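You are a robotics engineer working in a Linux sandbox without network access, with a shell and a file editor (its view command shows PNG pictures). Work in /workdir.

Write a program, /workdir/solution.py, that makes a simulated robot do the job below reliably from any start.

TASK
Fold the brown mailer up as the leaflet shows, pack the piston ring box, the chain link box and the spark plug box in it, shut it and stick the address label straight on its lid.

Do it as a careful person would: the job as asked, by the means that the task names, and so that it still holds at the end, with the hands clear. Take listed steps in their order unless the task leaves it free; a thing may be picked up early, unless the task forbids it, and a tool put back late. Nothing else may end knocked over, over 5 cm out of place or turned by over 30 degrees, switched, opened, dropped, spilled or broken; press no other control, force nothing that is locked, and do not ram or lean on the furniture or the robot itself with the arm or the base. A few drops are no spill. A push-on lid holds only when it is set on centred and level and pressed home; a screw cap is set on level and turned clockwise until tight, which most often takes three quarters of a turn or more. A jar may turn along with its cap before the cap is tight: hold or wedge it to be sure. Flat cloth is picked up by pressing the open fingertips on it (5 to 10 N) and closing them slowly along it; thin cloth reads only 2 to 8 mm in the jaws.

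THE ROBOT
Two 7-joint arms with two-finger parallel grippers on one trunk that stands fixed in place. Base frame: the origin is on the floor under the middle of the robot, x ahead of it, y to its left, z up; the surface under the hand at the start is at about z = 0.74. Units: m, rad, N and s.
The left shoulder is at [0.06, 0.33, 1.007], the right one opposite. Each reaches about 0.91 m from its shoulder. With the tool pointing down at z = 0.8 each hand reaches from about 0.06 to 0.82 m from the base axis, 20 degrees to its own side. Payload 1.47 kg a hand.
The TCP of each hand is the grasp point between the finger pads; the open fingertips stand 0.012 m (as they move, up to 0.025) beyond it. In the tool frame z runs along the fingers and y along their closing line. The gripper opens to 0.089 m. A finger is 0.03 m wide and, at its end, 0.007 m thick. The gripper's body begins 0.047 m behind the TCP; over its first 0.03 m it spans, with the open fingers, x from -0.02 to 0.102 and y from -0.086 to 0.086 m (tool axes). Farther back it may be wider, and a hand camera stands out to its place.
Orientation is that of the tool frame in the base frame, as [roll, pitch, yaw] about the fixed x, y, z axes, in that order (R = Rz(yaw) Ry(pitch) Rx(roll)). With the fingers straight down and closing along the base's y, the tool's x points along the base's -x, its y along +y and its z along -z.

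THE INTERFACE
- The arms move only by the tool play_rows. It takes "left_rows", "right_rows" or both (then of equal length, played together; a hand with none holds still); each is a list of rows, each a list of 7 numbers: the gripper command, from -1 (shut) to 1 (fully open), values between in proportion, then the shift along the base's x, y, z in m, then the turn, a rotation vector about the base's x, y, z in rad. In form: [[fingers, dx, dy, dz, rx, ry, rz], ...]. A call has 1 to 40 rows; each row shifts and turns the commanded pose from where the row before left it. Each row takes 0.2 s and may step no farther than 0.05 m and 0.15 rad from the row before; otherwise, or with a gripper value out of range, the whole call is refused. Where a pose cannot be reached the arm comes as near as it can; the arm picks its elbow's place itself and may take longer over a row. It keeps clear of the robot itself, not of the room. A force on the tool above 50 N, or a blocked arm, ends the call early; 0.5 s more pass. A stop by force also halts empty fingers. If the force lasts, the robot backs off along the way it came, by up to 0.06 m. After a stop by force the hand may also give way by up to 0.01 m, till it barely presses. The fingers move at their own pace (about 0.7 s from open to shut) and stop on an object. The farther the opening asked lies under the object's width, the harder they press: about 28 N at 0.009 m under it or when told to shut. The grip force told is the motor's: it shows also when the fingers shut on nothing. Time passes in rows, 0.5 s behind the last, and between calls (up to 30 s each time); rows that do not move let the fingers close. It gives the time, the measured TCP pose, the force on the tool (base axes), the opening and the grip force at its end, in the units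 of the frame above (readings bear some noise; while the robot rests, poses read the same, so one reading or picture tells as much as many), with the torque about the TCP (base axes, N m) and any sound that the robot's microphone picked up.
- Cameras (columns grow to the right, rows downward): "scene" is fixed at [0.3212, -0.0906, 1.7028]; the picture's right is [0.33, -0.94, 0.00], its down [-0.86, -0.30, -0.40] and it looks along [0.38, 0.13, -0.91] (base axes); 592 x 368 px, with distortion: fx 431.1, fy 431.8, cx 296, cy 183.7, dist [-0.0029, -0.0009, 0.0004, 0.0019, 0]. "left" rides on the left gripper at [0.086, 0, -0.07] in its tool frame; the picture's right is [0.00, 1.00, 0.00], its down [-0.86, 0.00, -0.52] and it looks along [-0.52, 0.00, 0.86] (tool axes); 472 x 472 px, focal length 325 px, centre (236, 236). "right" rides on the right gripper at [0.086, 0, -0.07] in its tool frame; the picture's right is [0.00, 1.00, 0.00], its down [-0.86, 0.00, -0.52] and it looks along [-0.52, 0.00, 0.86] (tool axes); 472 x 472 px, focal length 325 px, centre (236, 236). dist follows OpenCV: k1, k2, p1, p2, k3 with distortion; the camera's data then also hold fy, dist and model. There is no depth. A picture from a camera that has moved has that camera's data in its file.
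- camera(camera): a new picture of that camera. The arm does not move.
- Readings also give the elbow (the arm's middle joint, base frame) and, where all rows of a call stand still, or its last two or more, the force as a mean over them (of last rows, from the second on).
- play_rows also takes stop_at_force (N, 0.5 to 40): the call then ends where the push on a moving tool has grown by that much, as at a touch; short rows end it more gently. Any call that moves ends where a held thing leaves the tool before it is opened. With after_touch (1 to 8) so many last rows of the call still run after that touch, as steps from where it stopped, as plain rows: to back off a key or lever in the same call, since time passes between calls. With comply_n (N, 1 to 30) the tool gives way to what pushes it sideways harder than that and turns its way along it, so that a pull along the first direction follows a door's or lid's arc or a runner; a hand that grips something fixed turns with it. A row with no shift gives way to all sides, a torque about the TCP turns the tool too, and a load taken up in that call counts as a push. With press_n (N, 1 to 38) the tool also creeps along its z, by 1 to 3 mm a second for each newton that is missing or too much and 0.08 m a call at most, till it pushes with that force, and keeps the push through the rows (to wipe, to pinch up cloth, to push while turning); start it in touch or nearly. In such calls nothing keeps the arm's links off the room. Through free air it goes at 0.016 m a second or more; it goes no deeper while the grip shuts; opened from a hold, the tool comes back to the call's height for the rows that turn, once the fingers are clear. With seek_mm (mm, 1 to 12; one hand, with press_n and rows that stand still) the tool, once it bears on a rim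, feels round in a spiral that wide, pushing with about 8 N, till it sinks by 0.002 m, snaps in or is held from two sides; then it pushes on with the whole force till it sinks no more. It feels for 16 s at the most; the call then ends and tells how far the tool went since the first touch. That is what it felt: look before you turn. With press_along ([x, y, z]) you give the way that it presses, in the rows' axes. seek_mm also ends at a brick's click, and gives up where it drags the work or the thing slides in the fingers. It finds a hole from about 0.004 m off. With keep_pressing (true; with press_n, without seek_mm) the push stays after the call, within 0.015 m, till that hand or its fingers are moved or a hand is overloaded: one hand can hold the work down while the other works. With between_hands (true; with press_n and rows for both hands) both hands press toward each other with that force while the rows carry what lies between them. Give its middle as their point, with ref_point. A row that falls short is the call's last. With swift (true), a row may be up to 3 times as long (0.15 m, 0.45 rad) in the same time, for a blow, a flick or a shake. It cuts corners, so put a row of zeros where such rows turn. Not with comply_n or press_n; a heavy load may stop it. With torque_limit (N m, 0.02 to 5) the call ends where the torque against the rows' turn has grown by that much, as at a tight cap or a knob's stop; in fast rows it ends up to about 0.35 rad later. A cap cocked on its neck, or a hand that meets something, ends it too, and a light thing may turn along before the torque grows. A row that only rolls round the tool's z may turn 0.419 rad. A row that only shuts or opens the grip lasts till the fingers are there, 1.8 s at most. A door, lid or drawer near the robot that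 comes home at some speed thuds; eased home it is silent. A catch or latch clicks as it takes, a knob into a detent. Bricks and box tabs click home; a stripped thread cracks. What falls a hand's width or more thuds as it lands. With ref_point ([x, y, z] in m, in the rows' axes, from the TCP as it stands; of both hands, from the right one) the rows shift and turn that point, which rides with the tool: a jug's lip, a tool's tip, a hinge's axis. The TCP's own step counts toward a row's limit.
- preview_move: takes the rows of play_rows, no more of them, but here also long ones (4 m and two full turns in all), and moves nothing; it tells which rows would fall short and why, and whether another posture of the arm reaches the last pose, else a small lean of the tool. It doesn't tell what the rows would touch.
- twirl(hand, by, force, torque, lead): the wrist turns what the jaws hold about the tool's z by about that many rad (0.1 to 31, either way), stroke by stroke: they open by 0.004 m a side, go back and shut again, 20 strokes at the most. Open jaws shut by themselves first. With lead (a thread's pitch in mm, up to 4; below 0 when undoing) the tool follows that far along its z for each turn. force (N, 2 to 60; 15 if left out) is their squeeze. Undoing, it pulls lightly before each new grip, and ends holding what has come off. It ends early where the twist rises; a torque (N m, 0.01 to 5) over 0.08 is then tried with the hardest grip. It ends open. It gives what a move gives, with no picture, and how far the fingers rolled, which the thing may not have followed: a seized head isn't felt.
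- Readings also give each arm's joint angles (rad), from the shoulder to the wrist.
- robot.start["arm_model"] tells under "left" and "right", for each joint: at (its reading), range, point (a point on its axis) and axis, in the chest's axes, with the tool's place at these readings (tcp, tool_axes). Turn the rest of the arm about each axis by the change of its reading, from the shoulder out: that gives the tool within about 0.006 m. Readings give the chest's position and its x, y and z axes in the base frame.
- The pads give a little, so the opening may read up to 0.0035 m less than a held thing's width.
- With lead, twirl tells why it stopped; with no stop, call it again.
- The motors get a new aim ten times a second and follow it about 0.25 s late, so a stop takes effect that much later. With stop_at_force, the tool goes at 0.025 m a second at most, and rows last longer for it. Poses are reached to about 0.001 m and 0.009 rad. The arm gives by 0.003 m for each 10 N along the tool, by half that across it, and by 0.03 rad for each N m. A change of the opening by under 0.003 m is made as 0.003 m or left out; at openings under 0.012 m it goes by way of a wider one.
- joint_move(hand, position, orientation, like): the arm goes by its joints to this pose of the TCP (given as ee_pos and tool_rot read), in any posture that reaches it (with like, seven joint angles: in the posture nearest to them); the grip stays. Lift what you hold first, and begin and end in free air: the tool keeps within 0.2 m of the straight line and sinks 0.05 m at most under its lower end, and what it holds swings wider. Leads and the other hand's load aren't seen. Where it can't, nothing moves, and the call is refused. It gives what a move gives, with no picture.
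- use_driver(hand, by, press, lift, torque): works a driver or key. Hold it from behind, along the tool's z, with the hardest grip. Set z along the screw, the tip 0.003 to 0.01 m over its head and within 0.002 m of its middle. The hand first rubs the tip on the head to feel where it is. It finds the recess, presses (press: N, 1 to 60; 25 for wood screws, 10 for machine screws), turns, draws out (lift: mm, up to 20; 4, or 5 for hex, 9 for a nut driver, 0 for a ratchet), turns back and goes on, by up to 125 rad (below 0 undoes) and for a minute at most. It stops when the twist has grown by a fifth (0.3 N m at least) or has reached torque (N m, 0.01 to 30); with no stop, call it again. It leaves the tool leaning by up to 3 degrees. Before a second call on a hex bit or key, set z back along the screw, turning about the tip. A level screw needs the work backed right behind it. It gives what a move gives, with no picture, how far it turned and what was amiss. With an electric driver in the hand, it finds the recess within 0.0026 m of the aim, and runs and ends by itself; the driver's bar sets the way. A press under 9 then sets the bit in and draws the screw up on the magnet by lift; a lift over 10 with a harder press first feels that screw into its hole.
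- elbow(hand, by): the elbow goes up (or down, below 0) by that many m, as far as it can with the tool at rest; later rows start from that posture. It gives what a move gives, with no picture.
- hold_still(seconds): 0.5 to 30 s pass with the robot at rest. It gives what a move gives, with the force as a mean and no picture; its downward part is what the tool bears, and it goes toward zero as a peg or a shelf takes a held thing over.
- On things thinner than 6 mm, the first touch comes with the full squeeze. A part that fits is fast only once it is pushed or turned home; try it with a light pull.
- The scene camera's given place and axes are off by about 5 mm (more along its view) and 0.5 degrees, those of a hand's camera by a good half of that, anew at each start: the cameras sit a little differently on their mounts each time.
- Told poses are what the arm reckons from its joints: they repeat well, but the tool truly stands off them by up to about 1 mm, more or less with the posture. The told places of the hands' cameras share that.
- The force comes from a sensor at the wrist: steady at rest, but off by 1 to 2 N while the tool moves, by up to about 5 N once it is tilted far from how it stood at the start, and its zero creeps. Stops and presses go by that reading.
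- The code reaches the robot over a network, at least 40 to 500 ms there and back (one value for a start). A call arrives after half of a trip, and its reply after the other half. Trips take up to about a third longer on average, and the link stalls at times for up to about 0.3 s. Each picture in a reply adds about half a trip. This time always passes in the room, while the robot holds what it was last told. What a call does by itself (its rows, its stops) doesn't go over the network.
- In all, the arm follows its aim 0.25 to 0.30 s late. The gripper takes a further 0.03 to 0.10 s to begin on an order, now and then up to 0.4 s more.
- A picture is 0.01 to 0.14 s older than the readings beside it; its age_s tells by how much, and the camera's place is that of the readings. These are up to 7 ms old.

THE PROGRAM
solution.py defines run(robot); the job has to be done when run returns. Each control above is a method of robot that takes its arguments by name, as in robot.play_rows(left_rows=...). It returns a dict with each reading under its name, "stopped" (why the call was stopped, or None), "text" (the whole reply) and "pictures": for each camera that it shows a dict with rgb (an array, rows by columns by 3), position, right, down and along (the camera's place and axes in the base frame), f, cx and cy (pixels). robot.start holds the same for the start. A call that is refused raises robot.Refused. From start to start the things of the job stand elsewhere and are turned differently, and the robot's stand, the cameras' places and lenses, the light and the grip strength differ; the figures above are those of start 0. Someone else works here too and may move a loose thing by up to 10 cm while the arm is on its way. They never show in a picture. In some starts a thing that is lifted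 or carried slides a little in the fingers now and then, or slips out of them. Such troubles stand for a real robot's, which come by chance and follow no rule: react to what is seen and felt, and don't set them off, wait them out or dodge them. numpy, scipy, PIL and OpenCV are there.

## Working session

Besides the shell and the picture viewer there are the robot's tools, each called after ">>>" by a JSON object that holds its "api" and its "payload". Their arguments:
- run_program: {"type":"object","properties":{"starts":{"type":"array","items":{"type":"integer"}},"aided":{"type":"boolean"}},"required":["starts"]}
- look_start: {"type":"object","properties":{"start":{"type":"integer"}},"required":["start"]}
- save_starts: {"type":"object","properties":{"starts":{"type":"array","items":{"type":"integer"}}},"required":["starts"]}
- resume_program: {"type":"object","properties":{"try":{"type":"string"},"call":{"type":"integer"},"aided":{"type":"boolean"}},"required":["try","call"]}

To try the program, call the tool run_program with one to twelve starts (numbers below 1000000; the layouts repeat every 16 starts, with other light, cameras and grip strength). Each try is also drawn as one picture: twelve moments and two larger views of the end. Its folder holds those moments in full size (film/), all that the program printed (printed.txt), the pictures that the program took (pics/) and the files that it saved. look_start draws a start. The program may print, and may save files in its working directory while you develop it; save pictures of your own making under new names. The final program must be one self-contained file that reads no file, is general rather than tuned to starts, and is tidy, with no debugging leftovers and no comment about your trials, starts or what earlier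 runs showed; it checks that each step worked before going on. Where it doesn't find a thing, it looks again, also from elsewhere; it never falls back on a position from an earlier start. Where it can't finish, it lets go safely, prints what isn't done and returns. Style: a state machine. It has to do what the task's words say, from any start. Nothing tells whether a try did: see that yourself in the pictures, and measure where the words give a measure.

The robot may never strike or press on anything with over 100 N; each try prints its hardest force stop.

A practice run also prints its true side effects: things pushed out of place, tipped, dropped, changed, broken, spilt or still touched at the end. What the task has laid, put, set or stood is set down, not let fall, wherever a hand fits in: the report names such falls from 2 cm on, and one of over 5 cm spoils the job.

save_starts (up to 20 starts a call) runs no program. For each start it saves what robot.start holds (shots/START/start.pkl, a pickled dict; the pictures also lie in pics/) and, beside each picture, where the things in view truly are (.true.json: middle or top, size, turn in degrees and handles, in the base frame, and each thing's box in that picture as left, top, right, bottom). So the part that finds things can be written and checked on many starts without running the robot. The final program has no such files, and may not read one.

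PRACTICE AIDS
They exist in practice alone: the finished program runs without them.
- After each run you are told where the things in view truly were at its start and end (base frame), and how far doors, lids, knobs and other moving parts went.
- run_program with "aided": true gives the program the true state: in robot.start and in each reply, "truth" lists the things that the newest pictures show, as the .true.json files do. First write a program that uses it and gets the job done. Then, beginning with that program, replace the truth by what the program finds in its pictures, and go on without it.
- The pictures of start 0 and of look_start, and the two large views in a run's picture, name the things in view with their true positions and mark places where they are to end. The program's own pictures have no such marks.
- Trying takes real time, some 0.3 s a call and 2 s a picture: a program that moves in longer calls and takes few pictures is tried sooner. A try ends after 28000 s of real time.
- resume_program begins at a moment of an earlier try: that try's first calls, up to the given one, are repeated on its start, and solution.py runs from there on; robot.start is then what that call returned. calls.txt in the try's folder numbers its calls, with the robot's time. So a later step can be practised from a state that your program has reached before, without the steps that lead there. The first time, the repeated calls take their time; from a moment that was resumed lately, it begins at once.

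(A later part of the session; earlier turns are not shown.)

>>> {"api": "run_program", "payload": {"starts": [13,0,2], "aided": true}}

```text
start 13: the program ran to its end; ended at 509 s after 236 calls; force stops 1, the hardest at 50 N; side effects: parcel is still touched; parcel back is still touched; picture: runs/086_start13/film.png
truly, at the start (base frame, m): brown mailer middle [0.459, -0.053, 0.741], turned -94.0 degrees; piston ring box middle [0.447, 0.264, 0.748], turned -10.0 degrees; brown mailer inside top [0.463, -0.053, 0.743], turned -94.0 degrees; chain link box middle [0.726, 0.177, 0.748], turned 61.0 degrees; spark plug box middle [0.581, 0.235, 0.75], turned -64.0 degrees; address label middle [0.638, -0.281, 0.815], turned -114.0 degrees; brown mailer right outer wall middle [0.45, -0.175, 0.741], turned to -0.0 degrees (shut 90.0, open 0.0); brown mailer right wall top middle [0.447, -0.21, 0.741], turned to 0.0 degrees (shut 90.0, open 0.0); brown mailer right front ear middle [0.367, -0.158, 0.741], turned to -0.0 degrees (shut 90.0, open 0.0); brown mailer right inner wall middle [0.445, -0.244, 0.741], turned to 0.0 degrees (shut 90.0, open 0.0); brown mailer right back ear middle [0.535, -0.17, 0.741], turned to 0.0 degrees (shut 90.0, open 0.0); brown mailer front wall middle [0.374, -0.047, 0.741], turned to 0.0 degrees (shut 90.0, open 0.0); brown mailer left inner wall middle [0.473, 0.138, 0.741], turned to 0.0 degrees (shut 90.0, open 0.0); new cylinder barrel middle [0.44, 0.428, 0.778], turned -90.0 degrees; brown mailer back wall middle [0.544, -0.059, 0.741], turned to -0.0 degrees (shut 90.0, open 0.0); brown mailer left wall top middle [0.47, 0.104, 0.741], turned to 0.0 degrees (shut 90.0, open 0.0)
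truly, at the end (base frame, m): brown mailer middle [0.46, 0.004, 0.741], turned -95.0 degrees; piston ring box middle [0.45, 0.308, 0.748], turned 1.0 degrees; brown mailer inside top [0.464, 0.003, 0.743], turned -95.0 degrees; chain link box middle [0.733, 0.184, 0.748], turned 53.0 degrees; spark plug box middle [0.578, 0.267, 0.75], turned -28.0 degrees; address label middle [0.638, -0.281, 0.815], turned -114.0 degrees; brown mailer back wall middle [0.531, -0.003, 0.768], turned to 57.6 degrees (shut 90.0, open 0.0); brown mailer front wall middle [0.396, 0.009, 0.771], turned to 71.2 degrees (shut 90.0, open 0.0); brown mailer right back ear middle [0.518, -0.113, 0.768], turned to 4.2 degrees (shut 90.0, open 0.0); brown mailer lid middle [0.593, -0.009, 0.82], turned to -28.5 degrees (shut 90.0, open 0.0); brown mailer right outer wall middle [0.449, -0.118, 0.742], turned to 0.7 degrees (shut 90.0, open 0.0); brown mailer left back ear middle [0.543, 0.107, 0.765], turned to -8.7 degrees (shut 90.0, open 0.0); brown mailer left outer wall middle [0.471, 0.126, 0.742], turned to 0.0 degrees (shut 90.0, open 0.0); brown mailer right front ear middle [0.381, -0.1, 0.768], turned to -15.1 degrees (shut 90.0, open 0.0); brown mailer right lid wing middle [0.582, -0.11, 0.824], turned to 10.6 degrees (shut 90.0, open 0.0); brown mailer right wall top middle [0.446, -0.153, 0.742], turned to 0.3 degrees (shut 90.0, open 0.0)
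truly, parts that move: brown mailer right outer wall turns from 90 (shut) to 0 (open) degrees: -0 at the start, -0.1 to 1.9 on the way, 0.7 at the end; brown mailer right wall top turns from 90 (shut) to 0 (open) degrees: 0 at the start, -0.4 to 0.9 on the way, 0.3 at the end; brown mailer right front ear turns from 90 (shut) to 0 (open) degrees: -0 at the start, -33.4 to 0.1 on the way, -15.1 at the end; brown mailer right inner wall turns from 90 (shut) to 0 (open) degrees: 0 at the start, 0 to 0.5 on the way, 0.1 at the end; brown mailer right back ear turns from 90 (shut) to 0 (open) degrees: 0 at the start, -68.9 to 29.6 on the way, 4.2 at the end; brown mailer front wall turns from 90 (shut) to 0 (open) degrees: 0 at the start, 0 to 148.3 on the way, 71.2 at the end; brown mailer left inner wall turns from 90 (shut) to 0 (open) degrees: 0 at the start, 0 to 0.1 on the way, 0.1 at the end; brown mailer back wall turns from 90 (shut) to 0 (open) degrees: -0 at the start, -0 to 158.2 on the way, 57.6 at the end
ears@168:a move was cut short (stopped in row 7 (left hand): the forc; front_wall@236:the mailer was moved; END; recover; 236

start 0: the program ran to its end; ended at 755 s after 317 calls; force stops 1, the hardest at 50 N; side effects: parcel is still touched; parcel front is still touched; picture: runs/086_start0/film.png
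truly, at the start (base frame, m): brown mailer middle [0.573, 0.088, 0.741], turned -115.0 degrees; piston ring box middle [0.814, 0.246, 0.748], turned -128.0 degrees; brown mailer inside top [0.576, 0.086, 0.743], turned -115.0 degrees; chain link box middle [0.562, 0.331, 0.748], turned 168.0 degrees; spark plug box middle [0.79, 0.338, 0.75], turned 3.0 degrees; address label middle [0.71, -0.266, 0.815], turned -100.0 degrees; new cylinder barrel middle [0.54, 0.478, 0.778], turned -90.0 degrees; new cylinder head middle [0.667, 0.478, 0.766], turned -90.0 degrees; brown mailer left front ear middle [0.543, 0.224, 0.741], turned to -0.0 degrees (shut 90.0, open 0.0); new camshaft middle [0.53, 0.626, 0.768], turned -90.0 degrees; brown mailer right inner wall middle [0.492, -0.086, 0.741], turned to 0.0 degrees (shut 90.0, open 0.0); brown mailer left inner wall middle [0.653, 0.261, 0.741], turned to 0.0 degrees (shut 90.0, open 0.0); brown mailer right wall top middle [0.506, -0.055, 0.741], turned to 0.0 degrees (shut 90.0, open 0.0); brown mailer left wall top middle [0.639, 0.23, 0.741], turned to 0.0 degrees (shut 90.0, open 0.0); brown mailer right outer wall middle [0.521, -0.024, 0.741], turned to -0.0 degrees (shut 90.0, open 0.0); brown mailer left outer wall middle [0.624, 0.199, 0.741], turned to -0.0 degrees (shut 90.0, open 0.0)
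truly, at the end (base frame, m): brown mailer middle [0.504, 0.012, 0.741], turned -92.0 degrees; piston ring box middle [0.814, 0.246, 0.748], turned -128.0 degrees; brown mailer inside top [0.508, 0.012, 0.743], turned -92.0 degrees; spark plug box middle [0.79, 0.338, 0.75], turned 3.0 degrees; address label middle [0.71, -0.266, 0.815], turned -100.0 degrees; brown mailer right inner wall middle [0.501, -0.072, 0.775], turned to 99.9 degrees (shut 90.0, open 0.0); brown mailer right outer wall middle [0.501, -0.079, 0.773], turned to 89.6 degrees (shut 90.0, open 0.0); brown mailer left inner wall middle [0.507, 0.112, 0.803], turned to 83.7 degrees (shut 90.0, open 0.0); brown mailer right wall top middle [0.501, -0.076, 0.805], turned to 79.3 degrees (shut 90.0, open 0.0); brown mailer front wall middle [0.448, 0.014, 0.773], turned to 86.8 degrees (shut 90.0, open 0.0); brown mailer back wall middle [0.558, 0.01, 0.773], turned to 89.2 degrees (shut 90.0, open 0.0); brown mailer left wall top middle [0.508, 0.142, 0.795], turned to 34.2 degrees (shut 90.0, open 0.0); brown mailer left front ear middle [0.475, 0.101, 0.773], turned to 87.3 degrees (shut 90.0, open 0.0); brown mailer left outer wall middle [0.507, 0.122, 0.766], turned to 51.8 degrees (shut 90.0, open 0.0); brown mailer left lid wing middle [0.591, 0.112, 0.849], turned to 0.4 degrees (shut 90.0, open 0.0); brown mailer lid middle [0.587, 0.009, 0.848], turned to -32.2 degrees (shut 90.0, open 0.0)
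truly, parts that move: brown mailer left front ear turns from 90 (shut) to 0 (open) degrees: -0 at the start, -30.2 to 152 on the way, 87.3 at the end; brown mailer right inner wall turns from 90 (shut) to 0 (open) degrees: 0 at the start, 0 to 154.6 on the way, 99.9 at the end; brown mailer left inner wall turns from 90 (shut) to 0 (open) degrees: 0 at the start, 0 to 154.6 on the way, 83.7 at the end; brown mailer right wall top turns from 90 (shut) to 0 (open) degrees: 0 at the start, 0 to 80.7 on the way, 79.3 at the end; brown mailer left wall top turns from 90 (shut) to 0 (open) degrees: 0 at the start, -0.4 to 69.6 on the way, 34.2 at the end; brown mailer right outer wall turns from 90 (shut) to 0 (open) degrees: -0 at the start, -0 to 90.8 on the way, 89.6 at the end; brown mailer left outer wall turns from 90 (shut) to 0 (open) degrees: -0 at the start, -0.1 to 90.5 on the way, 51.8 at the end; brown mailer back wall turns from 90 (shut) to 0 (open) degrees: -0 at the start, -0 to 155.3 on the way, 89.2 at the end
side_wall@192:a move was cut short (stopped in row 7 (right hand): the for; lock_side@317:the tabs have not clicked into the slots; END; recover; 317

start 2: the program ran to its end; ended at 443 s after 212 calls; force stops 2, the hardest at 50 N; side effects: parcel is still touched; parcel right back ear is still touched; picture: runs/086_start2/film.png
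truly, at the start (base frame, m): brown mailer middle [0.335, -0.14, 0.741], turned -88.0 degrees; piston ring box middle [0.631, -0.004, 0.748], turned 128.0 degrees; brown mailer inside top [0.339, -0.14, 0.743], turned -88.0 degrees; chain link box middle [0.602, 0.131, 0.748], turned 57.0 degrees; spark plug box middle [0.347, 0.248, 0.75], turned 26.0 degrees; address label middle [0.588, -0.335, 0.815], turned -90.0 degrees; brown mailer right back ear middle [0.422, -0.249, 0.741], turned to 0.0 degrees (shut 90.0, open 0.0); brown mailer back wall middle [0.42, -0.138, 0.741], turned to -0.0 degrees (shut 90.0, open 0.0); brown mailer right outer wall middle [0.338, -0.263, 0.741], turned to -0.0 degrees (shut 90.0, open 0.0); brown mailer right lid wing middle [0.507, -0.238, 0.741], turned to 0.0 degrees (shut 90.0, open 0.0); brown mailer lid middle [0.504, -0.135, 0.741], turned to -0.0 degrees (shut 90.0, open 0.0); brown mailer right wall top middle [0.339, -0.297, 0.741], turned to 0.0 degrees (shut 90.0, open 0.0); brown mailer left inner wall middle [0.329, 0.051, 0.741], turned to 0.0 degrees (shut 90.0, open 0.0); brown mailer right inner wall middle [0.34, -0.332, 0.741], turned to 0.0 degrees (shut 90.0, open 0.0); new cylinder barrel middle [0.34, 0.378, 0.778], turned -90.0 degrees; brown mailer left wall top middle [0.33, 0.017, 0.741], turned to 0.0 degrees (shut 90.0, open 0.0)
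truly, at the end (base frame, m): brown mailer middle [0.418, 0.002, 0.742], turned -89.0 degrees; piston ring box middle [0.621, 0.262, 0.748], turned 135.0 degrees; brown mailer inside top [0.422, 0.002, 0.743], turned -89.0 degrees; chain link box middle [0.52, 0.24, 0.748], turned 90.0 degrees; spark plug box middle [0.341, 0.25, 0.75], turned 45.0 degrees; address label middle [0.588, -0.335, 0.815], turned -90.0 degrees; brown mailer right back ear middle [0.475, -0.108, 0.772], turned to -3.0 degrees (shut 90.0, open 0.0); brown mailer front wall middle [0.363, 0.001, 0.773], turned to 86.8 degrees (shut 90.0, open 0.0); brown mailer back wall middle [0.471, 0.004, 0.773], turned to 93.4 degrees (shut 90.0, open 0.0); brown mailer right wall top middle [0.422, -0.155, 0.742], turned to -0.2 degrees (shut 90.0, open 0.0); brown mailer right outer wall middle [0.421, -0.12, 0.742], turned to 0.0 degrees (shut 90.0, open 0.0); brown mailer right inner wall middle [0.423, -0.189, 0.742], turned to 0.2 degrees (shut 90.0, open 0.0); brown mailer right lid wing middle [0.498, -0.098, 0.85], turned to 0.2 degrees (shut 90.0, open 0.0); brown mailer left outer wall middle [0.415, 0.125, 0.742], turned to 0.1 degrees (shut 90.0, open 0.0); brown mailer left front ear middle [0.353, 0.111, 0.771], turned to -16.7 degrees (shut 90.0, open 0.0); brown mailer left back ear middle [0.483, 0.11, 0.772], turned to -38.3 degrees (shut 90.0, open 0.0)
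truly, parts that move: brown mailer right back ear turns from 90 (shut) to 0 (open) degrees: 0 at the start, -69.1 to 0.2 on the way, -3 at the end; brown mailer back wall turns from 90 (shut) to 0 (open) degrees: -0 at the start, -0 to 158.2 on the way, 93.4 at the end; brown mailer right outer wall turns from 90 (shut) to 0 (open) degrees: -0 at the start, -0 to 0.2 on the way, 0 at the end; brown mailer right lid wing turns from 90 (shut) to 0 (open) degrees: 0 at the start, 0 to 0.2 on the way, 0.2 at the end; brown mailer lid turns from 90 (shut) to 0 (open) degrees: -0 at the start, -70.2 to 13.1 on the way, -33.6 at the end; brown mailer right wall top turns from 90 (shut) to 0 (open) degrees: 0 at the start, -0.2 to 0 on the way, -0.2 at the end; brown mailer left inner wall turns from 90 (shut) to 0 (open) degrees: 0 at the start, 0 to 0.2 on the way, 0.1 at the end; brown mailer right inner wall turns from 90 (shut) to 0 (open) degrees: 0 at the start, 0 to 0.2 on the way, 0.2 at the end
square_up@92:a move was cut short (stopped in row 9 (right hand): the for; ears@212:a move was cut short (stopped in row 7 (left hand): the forc; END; recover; 212
```

```bash
cd /workdir && cat > t.sh <<'E'
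#!/bin/bash
# t.sh RUN FROM TO : trace lines between two call numbers
d=$(ls -d /workdir/runs/$1* | head -1)
awk -v a=${2:-0} -v b=${3:-9999} '$1+0>0{n=$1+0} n>=a&&n<=b' $d/trace.txt | sed -E 's/ t[0-9]+ / /; s/-0\b([^.])/0\1/g; s/\|g0\.[0-9]\]/]/g; s/ +$//; s/[a-z_]+:[0-9]+\/([a-z_]+):[0-9]+/\1/; s/stopped in //; s/ L\[-17[456] (9|1[012]) 2(49|50|51)\|[^]]*\]//; s/ R\[17[456] (9|1[012]) 2(49|50|51)\|[^]]*\]//' | cut -c1-${W:-170}
E
./t.sh 086_start13 160 180; ./t.sh 086_start13 225 240; echo; ./t.sh 086_start2 86 93;  ./t.sh 086_start2 204 212; echo; ./t.sh 086_start0 180 215
```

```text
160 press L[-37 -4 5|0 -1 15] M 0 0 0 0
161 press L[-37 -4 4|-3 -4 25] M 0 0 0 0
162 press L[-37 -4 5|1 1 23] M 0 0 0 0 FR=86
163 press L[-37 -4 4|-1 -2 28] M 0 0 0 0
  LOOK (1,) err 0.3 0.4 -0.5 FR=86/86 Lfr=-16/-16 Rfr=-16/-16 BA=90/90 LI=-33/-33 TU=1/1 Lba=-37/-38 Rba=-38/-38 cpu0.7
165 ears:1228 L[-37 -5 4|-1 -2 28] R[210 95 101|1 0 1] M 0 0 1 0
166 ears:1229 L[-37 -5 4|-1 -2 28] R[135 96 25|1 -1 1] M 0 0 1 0
167 ears:1230 L[-41 -8 4|-10 -10 34] R[115 28 18|19 7 6] M -4 -11 -8 0 BA=95 Rba=30 Rwi=47
168 ears:1232 L[-45 -8 5|0 0 1] R[97 30 18|0 0 0] M -25 -14 -14 0 LI=-20 Rba=4 Rwi=52 row 7 (left hand): the force on the tool passed i
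TROUBLE a move was cut short (row 7 (left hand): the force on the tool passed its limit at 50 N (the readings are from after the stop); the commanded pose is now the meas
STATE recover 168 1
169 back_off L[-45 -8 4|0 0 3] R[114 27 120|0 0 0] M -25 -13 -15 0 BA=92 LI=-22 Rwi=43
170 back_off L[-49 -8 120|0 0 0] R[113 27 119|0 0 0] M -25 -13 -15 0
171 home M -25 -13 -15 0
172 home M -25 -13 -15 0
173 straighte M -25 -13 -15 0  joint_move
  LOOK () err -0.5 0.3 0.4 FR=87/86 Lfr=-16/-16 Rfr=-16/-16 BA=93/92 LI=-23/-22 TU=1/1 Lba=-38/-38 Rba=90/4 cpu1.5
STATE clear_table 175 1
goal [  0. 450.   0.] edge 350.0 0.0 -0.2 -310 450 0 -177 728 -30 -250 580 45
STATE square_up 175 1
176 home M 1 0 0 0
  LOOK () err -0.3 -0.0 0.5 FR=86/86 Lfr=-16/-16 Rfr=-17/-16 BA=93/92 LI=-22/-22 TU=1/1 Lba=-37/-38 Rba=90/4 cpu0.9
179 square_up:1022 L[-131 475 130|0 0 1] R[104 410 130|0 0 0] M -13 442 -16 0
180 press L[-130 475 23|0 0 0] R[104 409 23|0 0 0] M -39 514 -49 0 BA=89 Rwi=10
226 hold_down L[20 37 129|0 0 0] M 0 0 0 0 BA=84
  LOOK (1,) err 0.3 0.3 0.3 FR=71/71 Lfr=-16/-14 Rfr=-15/-15 BA=87/84 LI=-32/-28 TU=0/1 Lba=-37/-38 Rba=90/4 cpu0.7
228 press L[20 36 30|0 0 0] M 0 5 -1 12 BA=78 Lba=-32
229 press L[20 37 16|0 0 2] M -2 7 -2 11 BA=68 Lba=-20 Rou=2
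230 press L[18 35 9|1 3 16] M -3 7 -3 0 BA=57 Lba=-8
231 press L[18 35 9|-3 0 27] M -3 7 -3 0
232 press L[18 35 9|0 5 28] M -3 7 -3 0
233 press L[18 35 9|-2 2 33] M -3 7 -3 0
234 press L[18 34 9|1 8 30] M -3 7 -3 0
235 press L[18 34 9|-1 3 34] M -3 7 -3 0
  LOOK (1,) err 0.2 -0.2 -0.2 FR=72/71 Lfr=-16/-14 Rfr=-15/-15 BA=86/58 LI=-32/-28 TU=0/1 Lba=-37/-9 Rba=90/4 cpu0.8
TROUBLE the mailer was moved
END recover 236

86 press L[89 419 23|0 0 0] R[330 339 22|0 1 0] M 140 335 2 0
87 press L[89 419 8|0 0 0] R[330 340 8|0 1 0] M 140 335 2 0
88 press L[89 418 4|0 0 7] R[330 339 3|0 -2 13] M 140 335 2 0
89 press L[89 418 4|-2 -2 13] R[330 339 3|0 2 13] M 140 335 2 0
90 press L[89 418 4|0 1 11] R[330 339 3|0 -1 15] M 140 335 2 0
91 press L[89 418 4|-2 -1 14] R[330 339 3|-2 1 14] M 140 335 2 0
92 square_up:1025 L[63 434 4|-1 0 0] R[303 352 3|0 1 0] M 117 350 1 0 row 9 (right hand): the force on the tool passed
TROUBLE a move was cut short (row 9 (right hand): the force on the tool passed its limit at 50 N (the readings are from after the stop); the commanded pose is now the mea
STATE recover 92 1
93 back_off L[64 433 120|0 0 0] R[303 353 3|0 1 0] M 117 350 1 0
204 press L[-34 -3 10|-1 0 0] R[176 8 251|-1 1 0] M 0 0 0 0
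205 press L[-35 -4 5|1 -1 17] R[176 8 251|-1 1 1] M 0 0 0 0
206 press L[-35 -4 4|-5 -3 26] R[176 7 251|-1 1 0] M 0 0 0 0
207 press L[-35 -4 4|1 0 23] R[176 8 251|-1 1 1] M 0 0 0 0
208 press L[-35 -4 4|-2 -1 28] R[176 7 251|-1 1 1] M 0 0 0 0
  LOOK (1,) err 0.2 0.5 -0.0 FR=87/87 Lfr=-17/-17 Rfr=-16/-17 BA=91/90 LI=-34/-34 TU=2/1 Lba=-37/-38 Rba=-38/-38 cpu0.7
210 ears:1228 L[-35 -4 4|-1 0 26] R[211 96 101|-1 0 0] M 0 0 0 0
211 ears:1229 L[-35 -4 4|-2 -1 28] R[134 95 24|0 1 1] M 0 0 0 0
212 ears:1230 L[-36 -4 5|-1 -1 3] R[132 63 24|-1 1 1] M -2 -1 0 0 BA=94 Rba=-3 row 7 (left hand): the force on the tool passed i
TROUBLE a move was cut short (row 7 (left hand): the force on the tool passed its limit at 50 N (the readings are from after the stop); the commanded pose is now the meas
END recover 212

180 side_wall:1268 L[-36 -5 4|-1 -2 28] R[244 0 1|0 0 0] M -1 -1 0 0
181 side_wall:1269 L[-37 -4 4|-2 -2 28] R[115 0 15|-1 0 2] M -1 -1 1 0 Rin=155 Rri=14
182 wait L[-37 -4 4|-2 -2 28] R[115 0 15|0 1 2] M -1 -1 1 0
183 side_wall:1272 L[-37 -4 4|-2 -2 28] R[210 0 43|0 0 0] M -1 -1 1 0 Rin=91 Rri=1
184 pry L[-37 -4 4|-2 -2 28] R[184 0 15|0 0 0] M -1 -1 1 0
185 pry L[-37 -4 4|-2 -2 27] R[185 0 3|0 0 0] M -1 -1 1 0
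186 pry L[-37 -4 4|-2 -2 27] R[185 0 0|1 -2 6] M -1 -1 1 0
187 pry L[-37 -4 4|-2 -2 27] R[177 0 0|9 -1 5] M -1 -1 1 0
188 pry L[-37 -4 4|-2 -2 27] R[177 0 0|9 -2 7] M -1 -1 1 0
189 pry L[-37 -4 4|-2 -2 28] R[174 -1 16|7 2 1] M -1 -1 1 0 Rin=93 Rou=13
190 pry L[-37 -4 4|-2 -2 28] R[169 0 31|7 0 2] M -1 -1 1 0 Rou=26
191 pry L[-37 -4 4|-2 -2 28] R[161 0 44|7 0 3] M -2 -1 1 0 Rou=38
192 side_wall:1274 L[-40 -4 5|-1 -2 3] R[151 4 48|1 0 0] M -7 1 2 0 Rou=44 row 7 (right hand): the force on the tool passed
TROUBLE a move was cut short (row 7 (right hand): the force on the tool passed its limit at 50 N (the readings are from after the stop); the commanded pose is now the mea
STATE recover 192 1
193 back_off L[-40 -3 5|-1 -1 2] R[154 4 121|0 0 0] M -6 1 2 0
194 back_off L[-46 -4 119|0 -1 0] R[154 4 120|0 0 0] M -6 1 2 0 Rou=19
195 home L[-175 10 248|0 0 0] M -6 1 2 0
  LOOK () err -0.2 0.4 -0.4 FR=87/84 Lfr=-15/-14 Rfr=90/89 BA=82/81 LI=-32/-32 TU=1/1 Lba=-30/-31 Rba=90/90 Rou=19/19 Rri=12/1 Rin=85/92 cpu1.1
STATE side_wall 197 1
198 hold_down L[-35 -3 128|0 0 0] R[181 5 251|0 0 0] M 0 0 0 0
  LOOK (1,) err -0.6 1.1 -0.7 FR=87/84 Lfr=-15/-14 Rfr=90/89 BA=82/81 LI=-32/-32 TU=1/1 Lba=-30/-31 Rba=90/90 Rou=18/19 Rri=11/1 Rin=84/92 cpu0.4
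200 press L[-35 -3 24|0 0 0] R[181 5 251|0 0 0] M 1 -1 1 0
201 press L[-35 -3 9|0 0 0] R[181 5 251|0 0 0] M 1 -1 1 0
202 press L[-36 -4 5|0 -1 14] R[181 4 251|0 0 0] M 1 -1 1 0
203 press L[-36 -4 5|-3 -6 26] R[181 4 251|0 0 0] M 1 -1 1 0
204 press L[-36 -4 5|1 1 23] R[181 5 251|0 0 0] M 1 -1 1 0
205 press L[-36 -4 5|-1 -3 28] R[181 5 251|0 0 0] M 1 -1 1 0
206 press L[-36 -4 5|0 1 26] R[181 5 251|0 0 0] M 1 -1 1 0
  LOOK (1,) err -0.8 1.5 -0.9 FR=87/84 Lfr=-15/-14 Rfr=90/89 BA=82/81 LI=-32/-32 TU=1/1 Lba=-30/-31 Rba=90/90 Rou=18/19 Rri=11/1 Rin=84/92 cpu0.4
208 side_wall:1262 L[-36 -5 5|0 1 26] R[245 0 92|0 1 0] M 1 -2 1 0
209 pry L[-36 -5 5|0 1 26] R[184 0 15|0 0 0] M 1 -2 1 0
210 pry L[-36 -5 5|0 1 26] R[183 -1 5|0 0 0] M 1 -2 1 0
211 pry L[-36 -5 5|0 1 26] R[184 0 0|0 -1 4] M 1 -2 1 0
212 pry L[-36 -5 5|0 1 26] R[173 0 1|5 0 2] M 1 -2 1 0
213 pry L[-36 -5 5|0 1 26] R[173 0 2|6 0 2] M 0 -1 1 0
214 pry L[-36 -5 5|0 1 26] R[173 0 0|7 -1 3] M 0 -1 1 0
215 pry L[-36 -5 5|0 1 26] R[167 -2 18|1 0 0] M 0 -1 1 0 Rou=31
```

```bash
cd /workdir && ./t.sh 086_start0 216 318 | grep -v " press " | sed -E 's/L\[-3[4-8] -[3-6] [45]\|/L[/; s/R\[3[4-8] -[2-6] [45]\|/R[/'
```

```text
216 side_wall:1274 L[0 1 26] R[107 0 41|4 0 0] M 0 -1 1 0 Rba=93 Rfr=95 Rin=91 Rou=91
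217 wait L[0 1 26] R[107 0 41|5 -1 1] M 0 -1 1 0
218 side_wall:1276 L[0 1 26] R[185 0 111|0 0 0] M 0 -1 1 0 Rfr=89 Rou=50
219 home L[0 1 26] M 0 -1 1 0 Rba=90
  LOOK (1,) err -0.1 1.6 -0.9 FR=87/84 Lfr=-15/-14 Rfr=90/89 BA=82/81 LI=-32/-32 TU=1/1 Lba=-30/-31 Rba=90/90 Rou=48/50 Rri=18/1 Rin=85/91 cpu0.5
STATE lock_side 220 1
221 lock_side:1297 L[0 1 26] R[199 0 201|0 0 0] M 0 -2 1 0
222 lock_side:1298 L[-1 0 26] R[161 -1 96|0 0 0|g61.6] M 0 -2 1 0
223 lock_side:1299 L[-1 -1 3] R[78 1 23|0 0 1|g30.7] M 0 -2 1 0 Rin=132 Rou=90 Rri=19 row 23 (right hand): the held thing left the tool
224 take_up_a L[-1 -2 27] R[78 1 24|1 1 0|g30.7] M 1 -2 0 0
225 lock_side:1299 L[-1 -1 27] R[78 1 23|2 0 5|g30.7] M 1 -2 0 0
226 lock_side:1300 L[-1 -2 27] R[86 1 22|1 2 3|g14.7] M 1 -2 0 0 Rin=124 Rri=47
227 lock_side:1301 L[-1 -2 27] R[89 1 20|2 2 2|g9.1] M 1 -2 0 0 Rin=121 Rri=58
228 lock_side:1302 L[-1 -2 27] R[87 0 20|-1 0 0|g13.6] M 1 -2 0 0 Rri=52
229 lock_side:1303 L[-1 -2 28] R[90 12 23|-5 0 1|g14.1] M 1 -2 0 0 Rin=123 Rri=54
230 lock_side:1306 L[-1 -1 27] R[90 12 19|-3 -2 8|g13.6] M 1 -2 0 0 Rin=121 Rri=58
231 lock_side:1306 L[-1 -1 27] R[90 12 17|-2 -4 16|g13.1] M 1 -2 0 0 Rin=112 Rri=67
232 lock_side:1306 L[-1 -1 27] R[90 12 17|0 -6 20|g13.1] M 1 -2 0 0 Rin=109 Rri=70
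233 lock_side:1306 L[-1 -1 27] R[89 11 16|0 -7 25|g13.1] M 1 -2 0 0 Rin=103 Rri=76
234 lock_side:1306 L[-1 -1 26] R[89 11 15|1 -8 30|g13.1] M 1 -1 0 0 FR=86 Rin=100 Rri=81  heard: click, click
235 lock_side:1309 L[-1 -1 27] R[89 12 24|0 0 0|g13.1] M 1 -1 0 0 BA=87
236 lock_side:1310 L[-1 -1 27] R[88 12 30|0 0 0|g24.0] M 1 -1 0 0
237 lock_side:1311 L[-1 -1 27] R[88 0 90|0 0 0|g24.0] M 1 -1 0 0
238 ease_off L[0 -1 0] R[88 0 90|0 0 0|g24.0] M 1 -1 0 0
239 ease_off L[-35 -4 115|0 0 0] R[88 0 90|0 0 0|g24.0] M 1 -1 0 0
240 home M 1 -1 0 0
241 home M 1 -1 0 0
242 straighte M 1 -1 0 0  joint_move
  LOOK () err 0.0 0.6 0.4 FR=87/88 Lfr=-15/-14 BA=89/88 LI=-32/-32 TU=1/1 Lba=-29/-31 cpu1.0
STATE ears 244 -1
245 hold_down L[-176 13 249|0 0 0] R[36 -3 131|0 0 0] M 0 -1 0 0
  LOOK (-1,) err 0.1 0.6 0.5 FR=87/88 Lfr=-15/-14 BA=89/88 LI=-33/-32 TU=1/1 Lba=-30/-31 cpu0.5
  LOOK (-1,) err 0.1 0.5 0.4 FR=87/87 Lfr=-15/-14 BA=89/88 LI=-33/-32 TU=1/1 Lba=-30/-31 cpu0.5
254 ears:1228 L[-209 96 99|0 -1 0] R[0 -1 27] M 0 0 0 0
255 ears:1229 L[-134 97 24|0 -2 0] R[0 -1 27] M 0 0 0 0
256 ears:1230 L[-102 20 12|-1 -1 0] R[0 -1 27] M 0 0 0 0 Lba=85
257 ears:1232 L[-61 24 12|-1 -2 0] R[0 -2 27] M 0 0 0 0 Lba=155
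258 wait L[-61 24 12|0 -2 0] R[0 -1 27] M 0 0 0 0
259 ears:1234 L[-135 -9 18|0 0 0] R[0 -1 27] M 0 0 0 0
260 ears:1236 L[-126 -97 12|0 -1 0] R[0 -1 27] M 0 0 0 0
261 ears:1237 L[-100 -19 12|-1 -1 -1] R[0 -1 27] M 0 0 0 0 Lba=92 Lfr=88
262 ears:1239 L[-61 -22 12|0 1 0] R[0 -1 26] M 0 0 0 0 Lfr=152
263 wait L[-61 -22 12|0 0 0] R[0 -1 27] M 0 0 0 0
264 ears:1241 L[-135 -10 19|0 -1 0] R[0 -1 27] M 0 0 0 0 Lfr=90
265 ears:1243 L[-130 -9 100|0 -1 0] R[0 -1 26] M 0 0 0 0
266 ears:1245 L[-87 -36 81|0 -1 0] R[0 -1 26] M 0 0 0 0
267 ears:1246 L[-88 -35 82|0 -1 0] R[0 0 26] M 0 0 0 0
268 ears:1245 L[-88 37 81|0 -1 0] R[0 -1 27] M 0 0 1 0
269 ears:1246 L[-87 37 81|0 -1 0] R[0 -1 27] M 0 0 1 0 BA=89
270 home R[0 -1 27] M 0 0 1 0
  LOOK (-1,) err -0.0 0.6 -0.5 FR=87/87 Lfr=90/90 BA=90/89 LI=-33/-32 TU=1/1 Lba=90/92 cpu0.7
STATE side_wall 271 -1
272 side_wall:1262 L[-245 1 89|0 0 0] R[0 -1 26] M 0 -1 1 0
273 pry L[-245 1 14|0 0 0] R[0 -1 27] M 0 -1 1 0
274 pry L[-245 1 3|0 0 0] R[0 -1 26] M 0 -1 1 0
275 pry L[-245 0 0|-1 -2 6] R[0 0 26] M 0 -1 1 0
276 pry L[-236 1 0|-9 -1 3] R[0 -1 26] M 0 -1 1 0
277 pry L[-236 1 0|-8 -1 4] R[0 -1 27] M 0 -1 1 0
278 pry L[-234 1 19|-8 1 1] R[1 -1 27] M 0 -1 1 0 Lin=8 Lri=8
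279 pry L[-225 1 37|-8 1 3] R[1 -1 27] M 0 -1 1 0 Lin=20 Lri=15
280 pry L[-212 1 51|-7 -1 6] R[1 -1 27] M 0 -1 1 0 Lin=42 Lri=11
281 side_wall:1265 L[-244 0 49|0 0 0] R[1 -1 27] M 0 -1 1 0 Lin=16 Lri=0
282 side_wall:1268 L[-244 0 0|0 0 0] R[1 -1 27] M 0 -1 1 0
283 side_wall:1269 L[-115 1 14|1 0 2] R[1 -1 27] M 1 0 0 0 Lin=155 Lri=14
284 wait L[-115 1 14|0 0 2] R[1 -1 27] M 1 0 0 0
285 side_wall:1272 L[-210 1 42|0 -1 0] R[1 -1 27] M 1 0 0 0 Lin=91 Lri=1
286 pry L[-184 0 14|0 0 0] R[1 -1 27] M 1 0 0 0
287 pry L[-184 0 3|0 0 0] R[1 -1 27] M 1 0 0 0
288 pry L[-184 1 0|-1 -3 6] R[1 0 27] M 1 0 0 0
289 pry L[-176 1 0|-8 -1 4] R[1 -1 27] M 1 0 0 0
290 pry L[-176 1 0|-7 -1 5] R[1 0 27] M 1 0 0 0
291 pry L[-174 1 16|-6 1 0] R[2 -1 27] M 1 0 1 0 Lou=13
292 pry L[-167 1 32|-6 2 1] R[1 -1 27] M 1 0 1 0 Lou=27
293 pry L[-160 1 44|-7 -1 3] R[2 -1 27] M 1 0 1 0 Lou=38
294 side_wall:1274 L[-106 2 40|-2 0 0] R[42 -3 4|8 -1 29] M 6 2 -1 0 Lou=83
295 wait L[-106 1 40|-1 0 0] R[42 -3 4|8 -1 29] M 6 2 -1 0
296 side_wall:1276 L[-185 1 110|0 0 0] R[41 -3 4|7 -1 29] M 6 2 -1 0
297 home R[41 -3 4|6 0 28] M 5 2 -1 0
  LOOK (-1,) err 0.5 0.6 -0.2 FR=87/87 Lfr=90/90 BA=91/89 LI=-33/-32 TU=1/1 Lba=90/92 Lou=44/84 Lri=16/2 Lin=83/91 cpu1.2
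STATE lock_side 298 -1
299 lock_side:1297 L[-199 1 199|0 0 0] R[6 0 28] M 0 -1 0 0
300 lock_side:1298 L[-161 0 94|0 -1 0|g62.1] R[6 0 28] M 0 -1 0 0
301 lock_side:1299 L[-78 1 22|-1 -1 5|g29.6] R[5 0 28] M 0 -1 0 0 Lba=90 Lin=140 Lou=90 Lri=13
302 lock_side:1300 L[-84 1 21|3 1 2|g17.3] R[6 0 28] M 0 -1 0 0 Lin=130 Lri=39
303 lock_side:1301 L[-88 1 20|0 3 1|g9.1] R[5 0 28] M 0 -1 0 0 Lin=122 Lri=58
304 lock_side:1302 L[-86 -1 19|3 -1 0|g14.4] R[5 0 28] M -1 -1 0 0 Lin=125 Lri=48
305 lock_side:1303 L[-87 4 22|0 0 0|g14.4] R[0 -1 2] M -1 -1 0 0 row 3 (left hand): the held thing left the tool;
306 take_up_a L[-87 4 22|-1 0 0|g14.4] R[7 -2 31] M -1 -1 0 0
307 lock_side:1303 L[-89 12 24|1 0 1|g14.1] R[0 -1 3] M -3 0 -1 0 Lin=123 Lri=50 row 6 (left hand): the held thing left the tool;
308 take_up_a L[-89 12 24|0 1 1|g14.1] R[6 -1 33] M -4 0 -1 0
309 lock_side:1303 L[-90 11 22|4 1 1|g14.1] R[5 -1 33] M -4 0 -1 0
310 lock_side:1306 L[-90 10 19|1 -5 12|g13.1] R[5 0 32] M -4 0 -1 0 Lin=122 Lri=54
311 lock_side:1306 L[-89 10 17|0 -5 17|g13.6] R[5 0 32] M -4 0 -1 0 Lin=106 Lri=70
312 lock_side:1306 L[-89 10 17|-2 -8 24|g13.6] R[5 0 32] M -4 0 -1 0
313 lock_side:1306 L[-89 10 16|-2 -8 29|g13.6] R[5 0 31] M -4 0 -1 0
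314 lock_side:1306 L[-89 10 16|-4 -10 37|g14.1] R[4 1 31] M -4 0 -1 0
315 lock_side:1309 L[-89 11 23|-1 -1 -1|g13.6] R[5 0 32] M -4 0 -1 0 Lin=120 Lri=54
316 lock_side:1310 L[-88 11 30|1 0 1|g23.7] R[5 0 32] M -4 0 -1 0 Lin=117 Lri=47
317 lock_side:1311 L[-87 -1 90|1 0 0|g23.7] R[33 -4 4|6 -2 33] M -4 0 -1 0 Lfr=87 Lin=84 Lri=34
TROUBLE the tabs have not clicked into the slots
END recover 317
```

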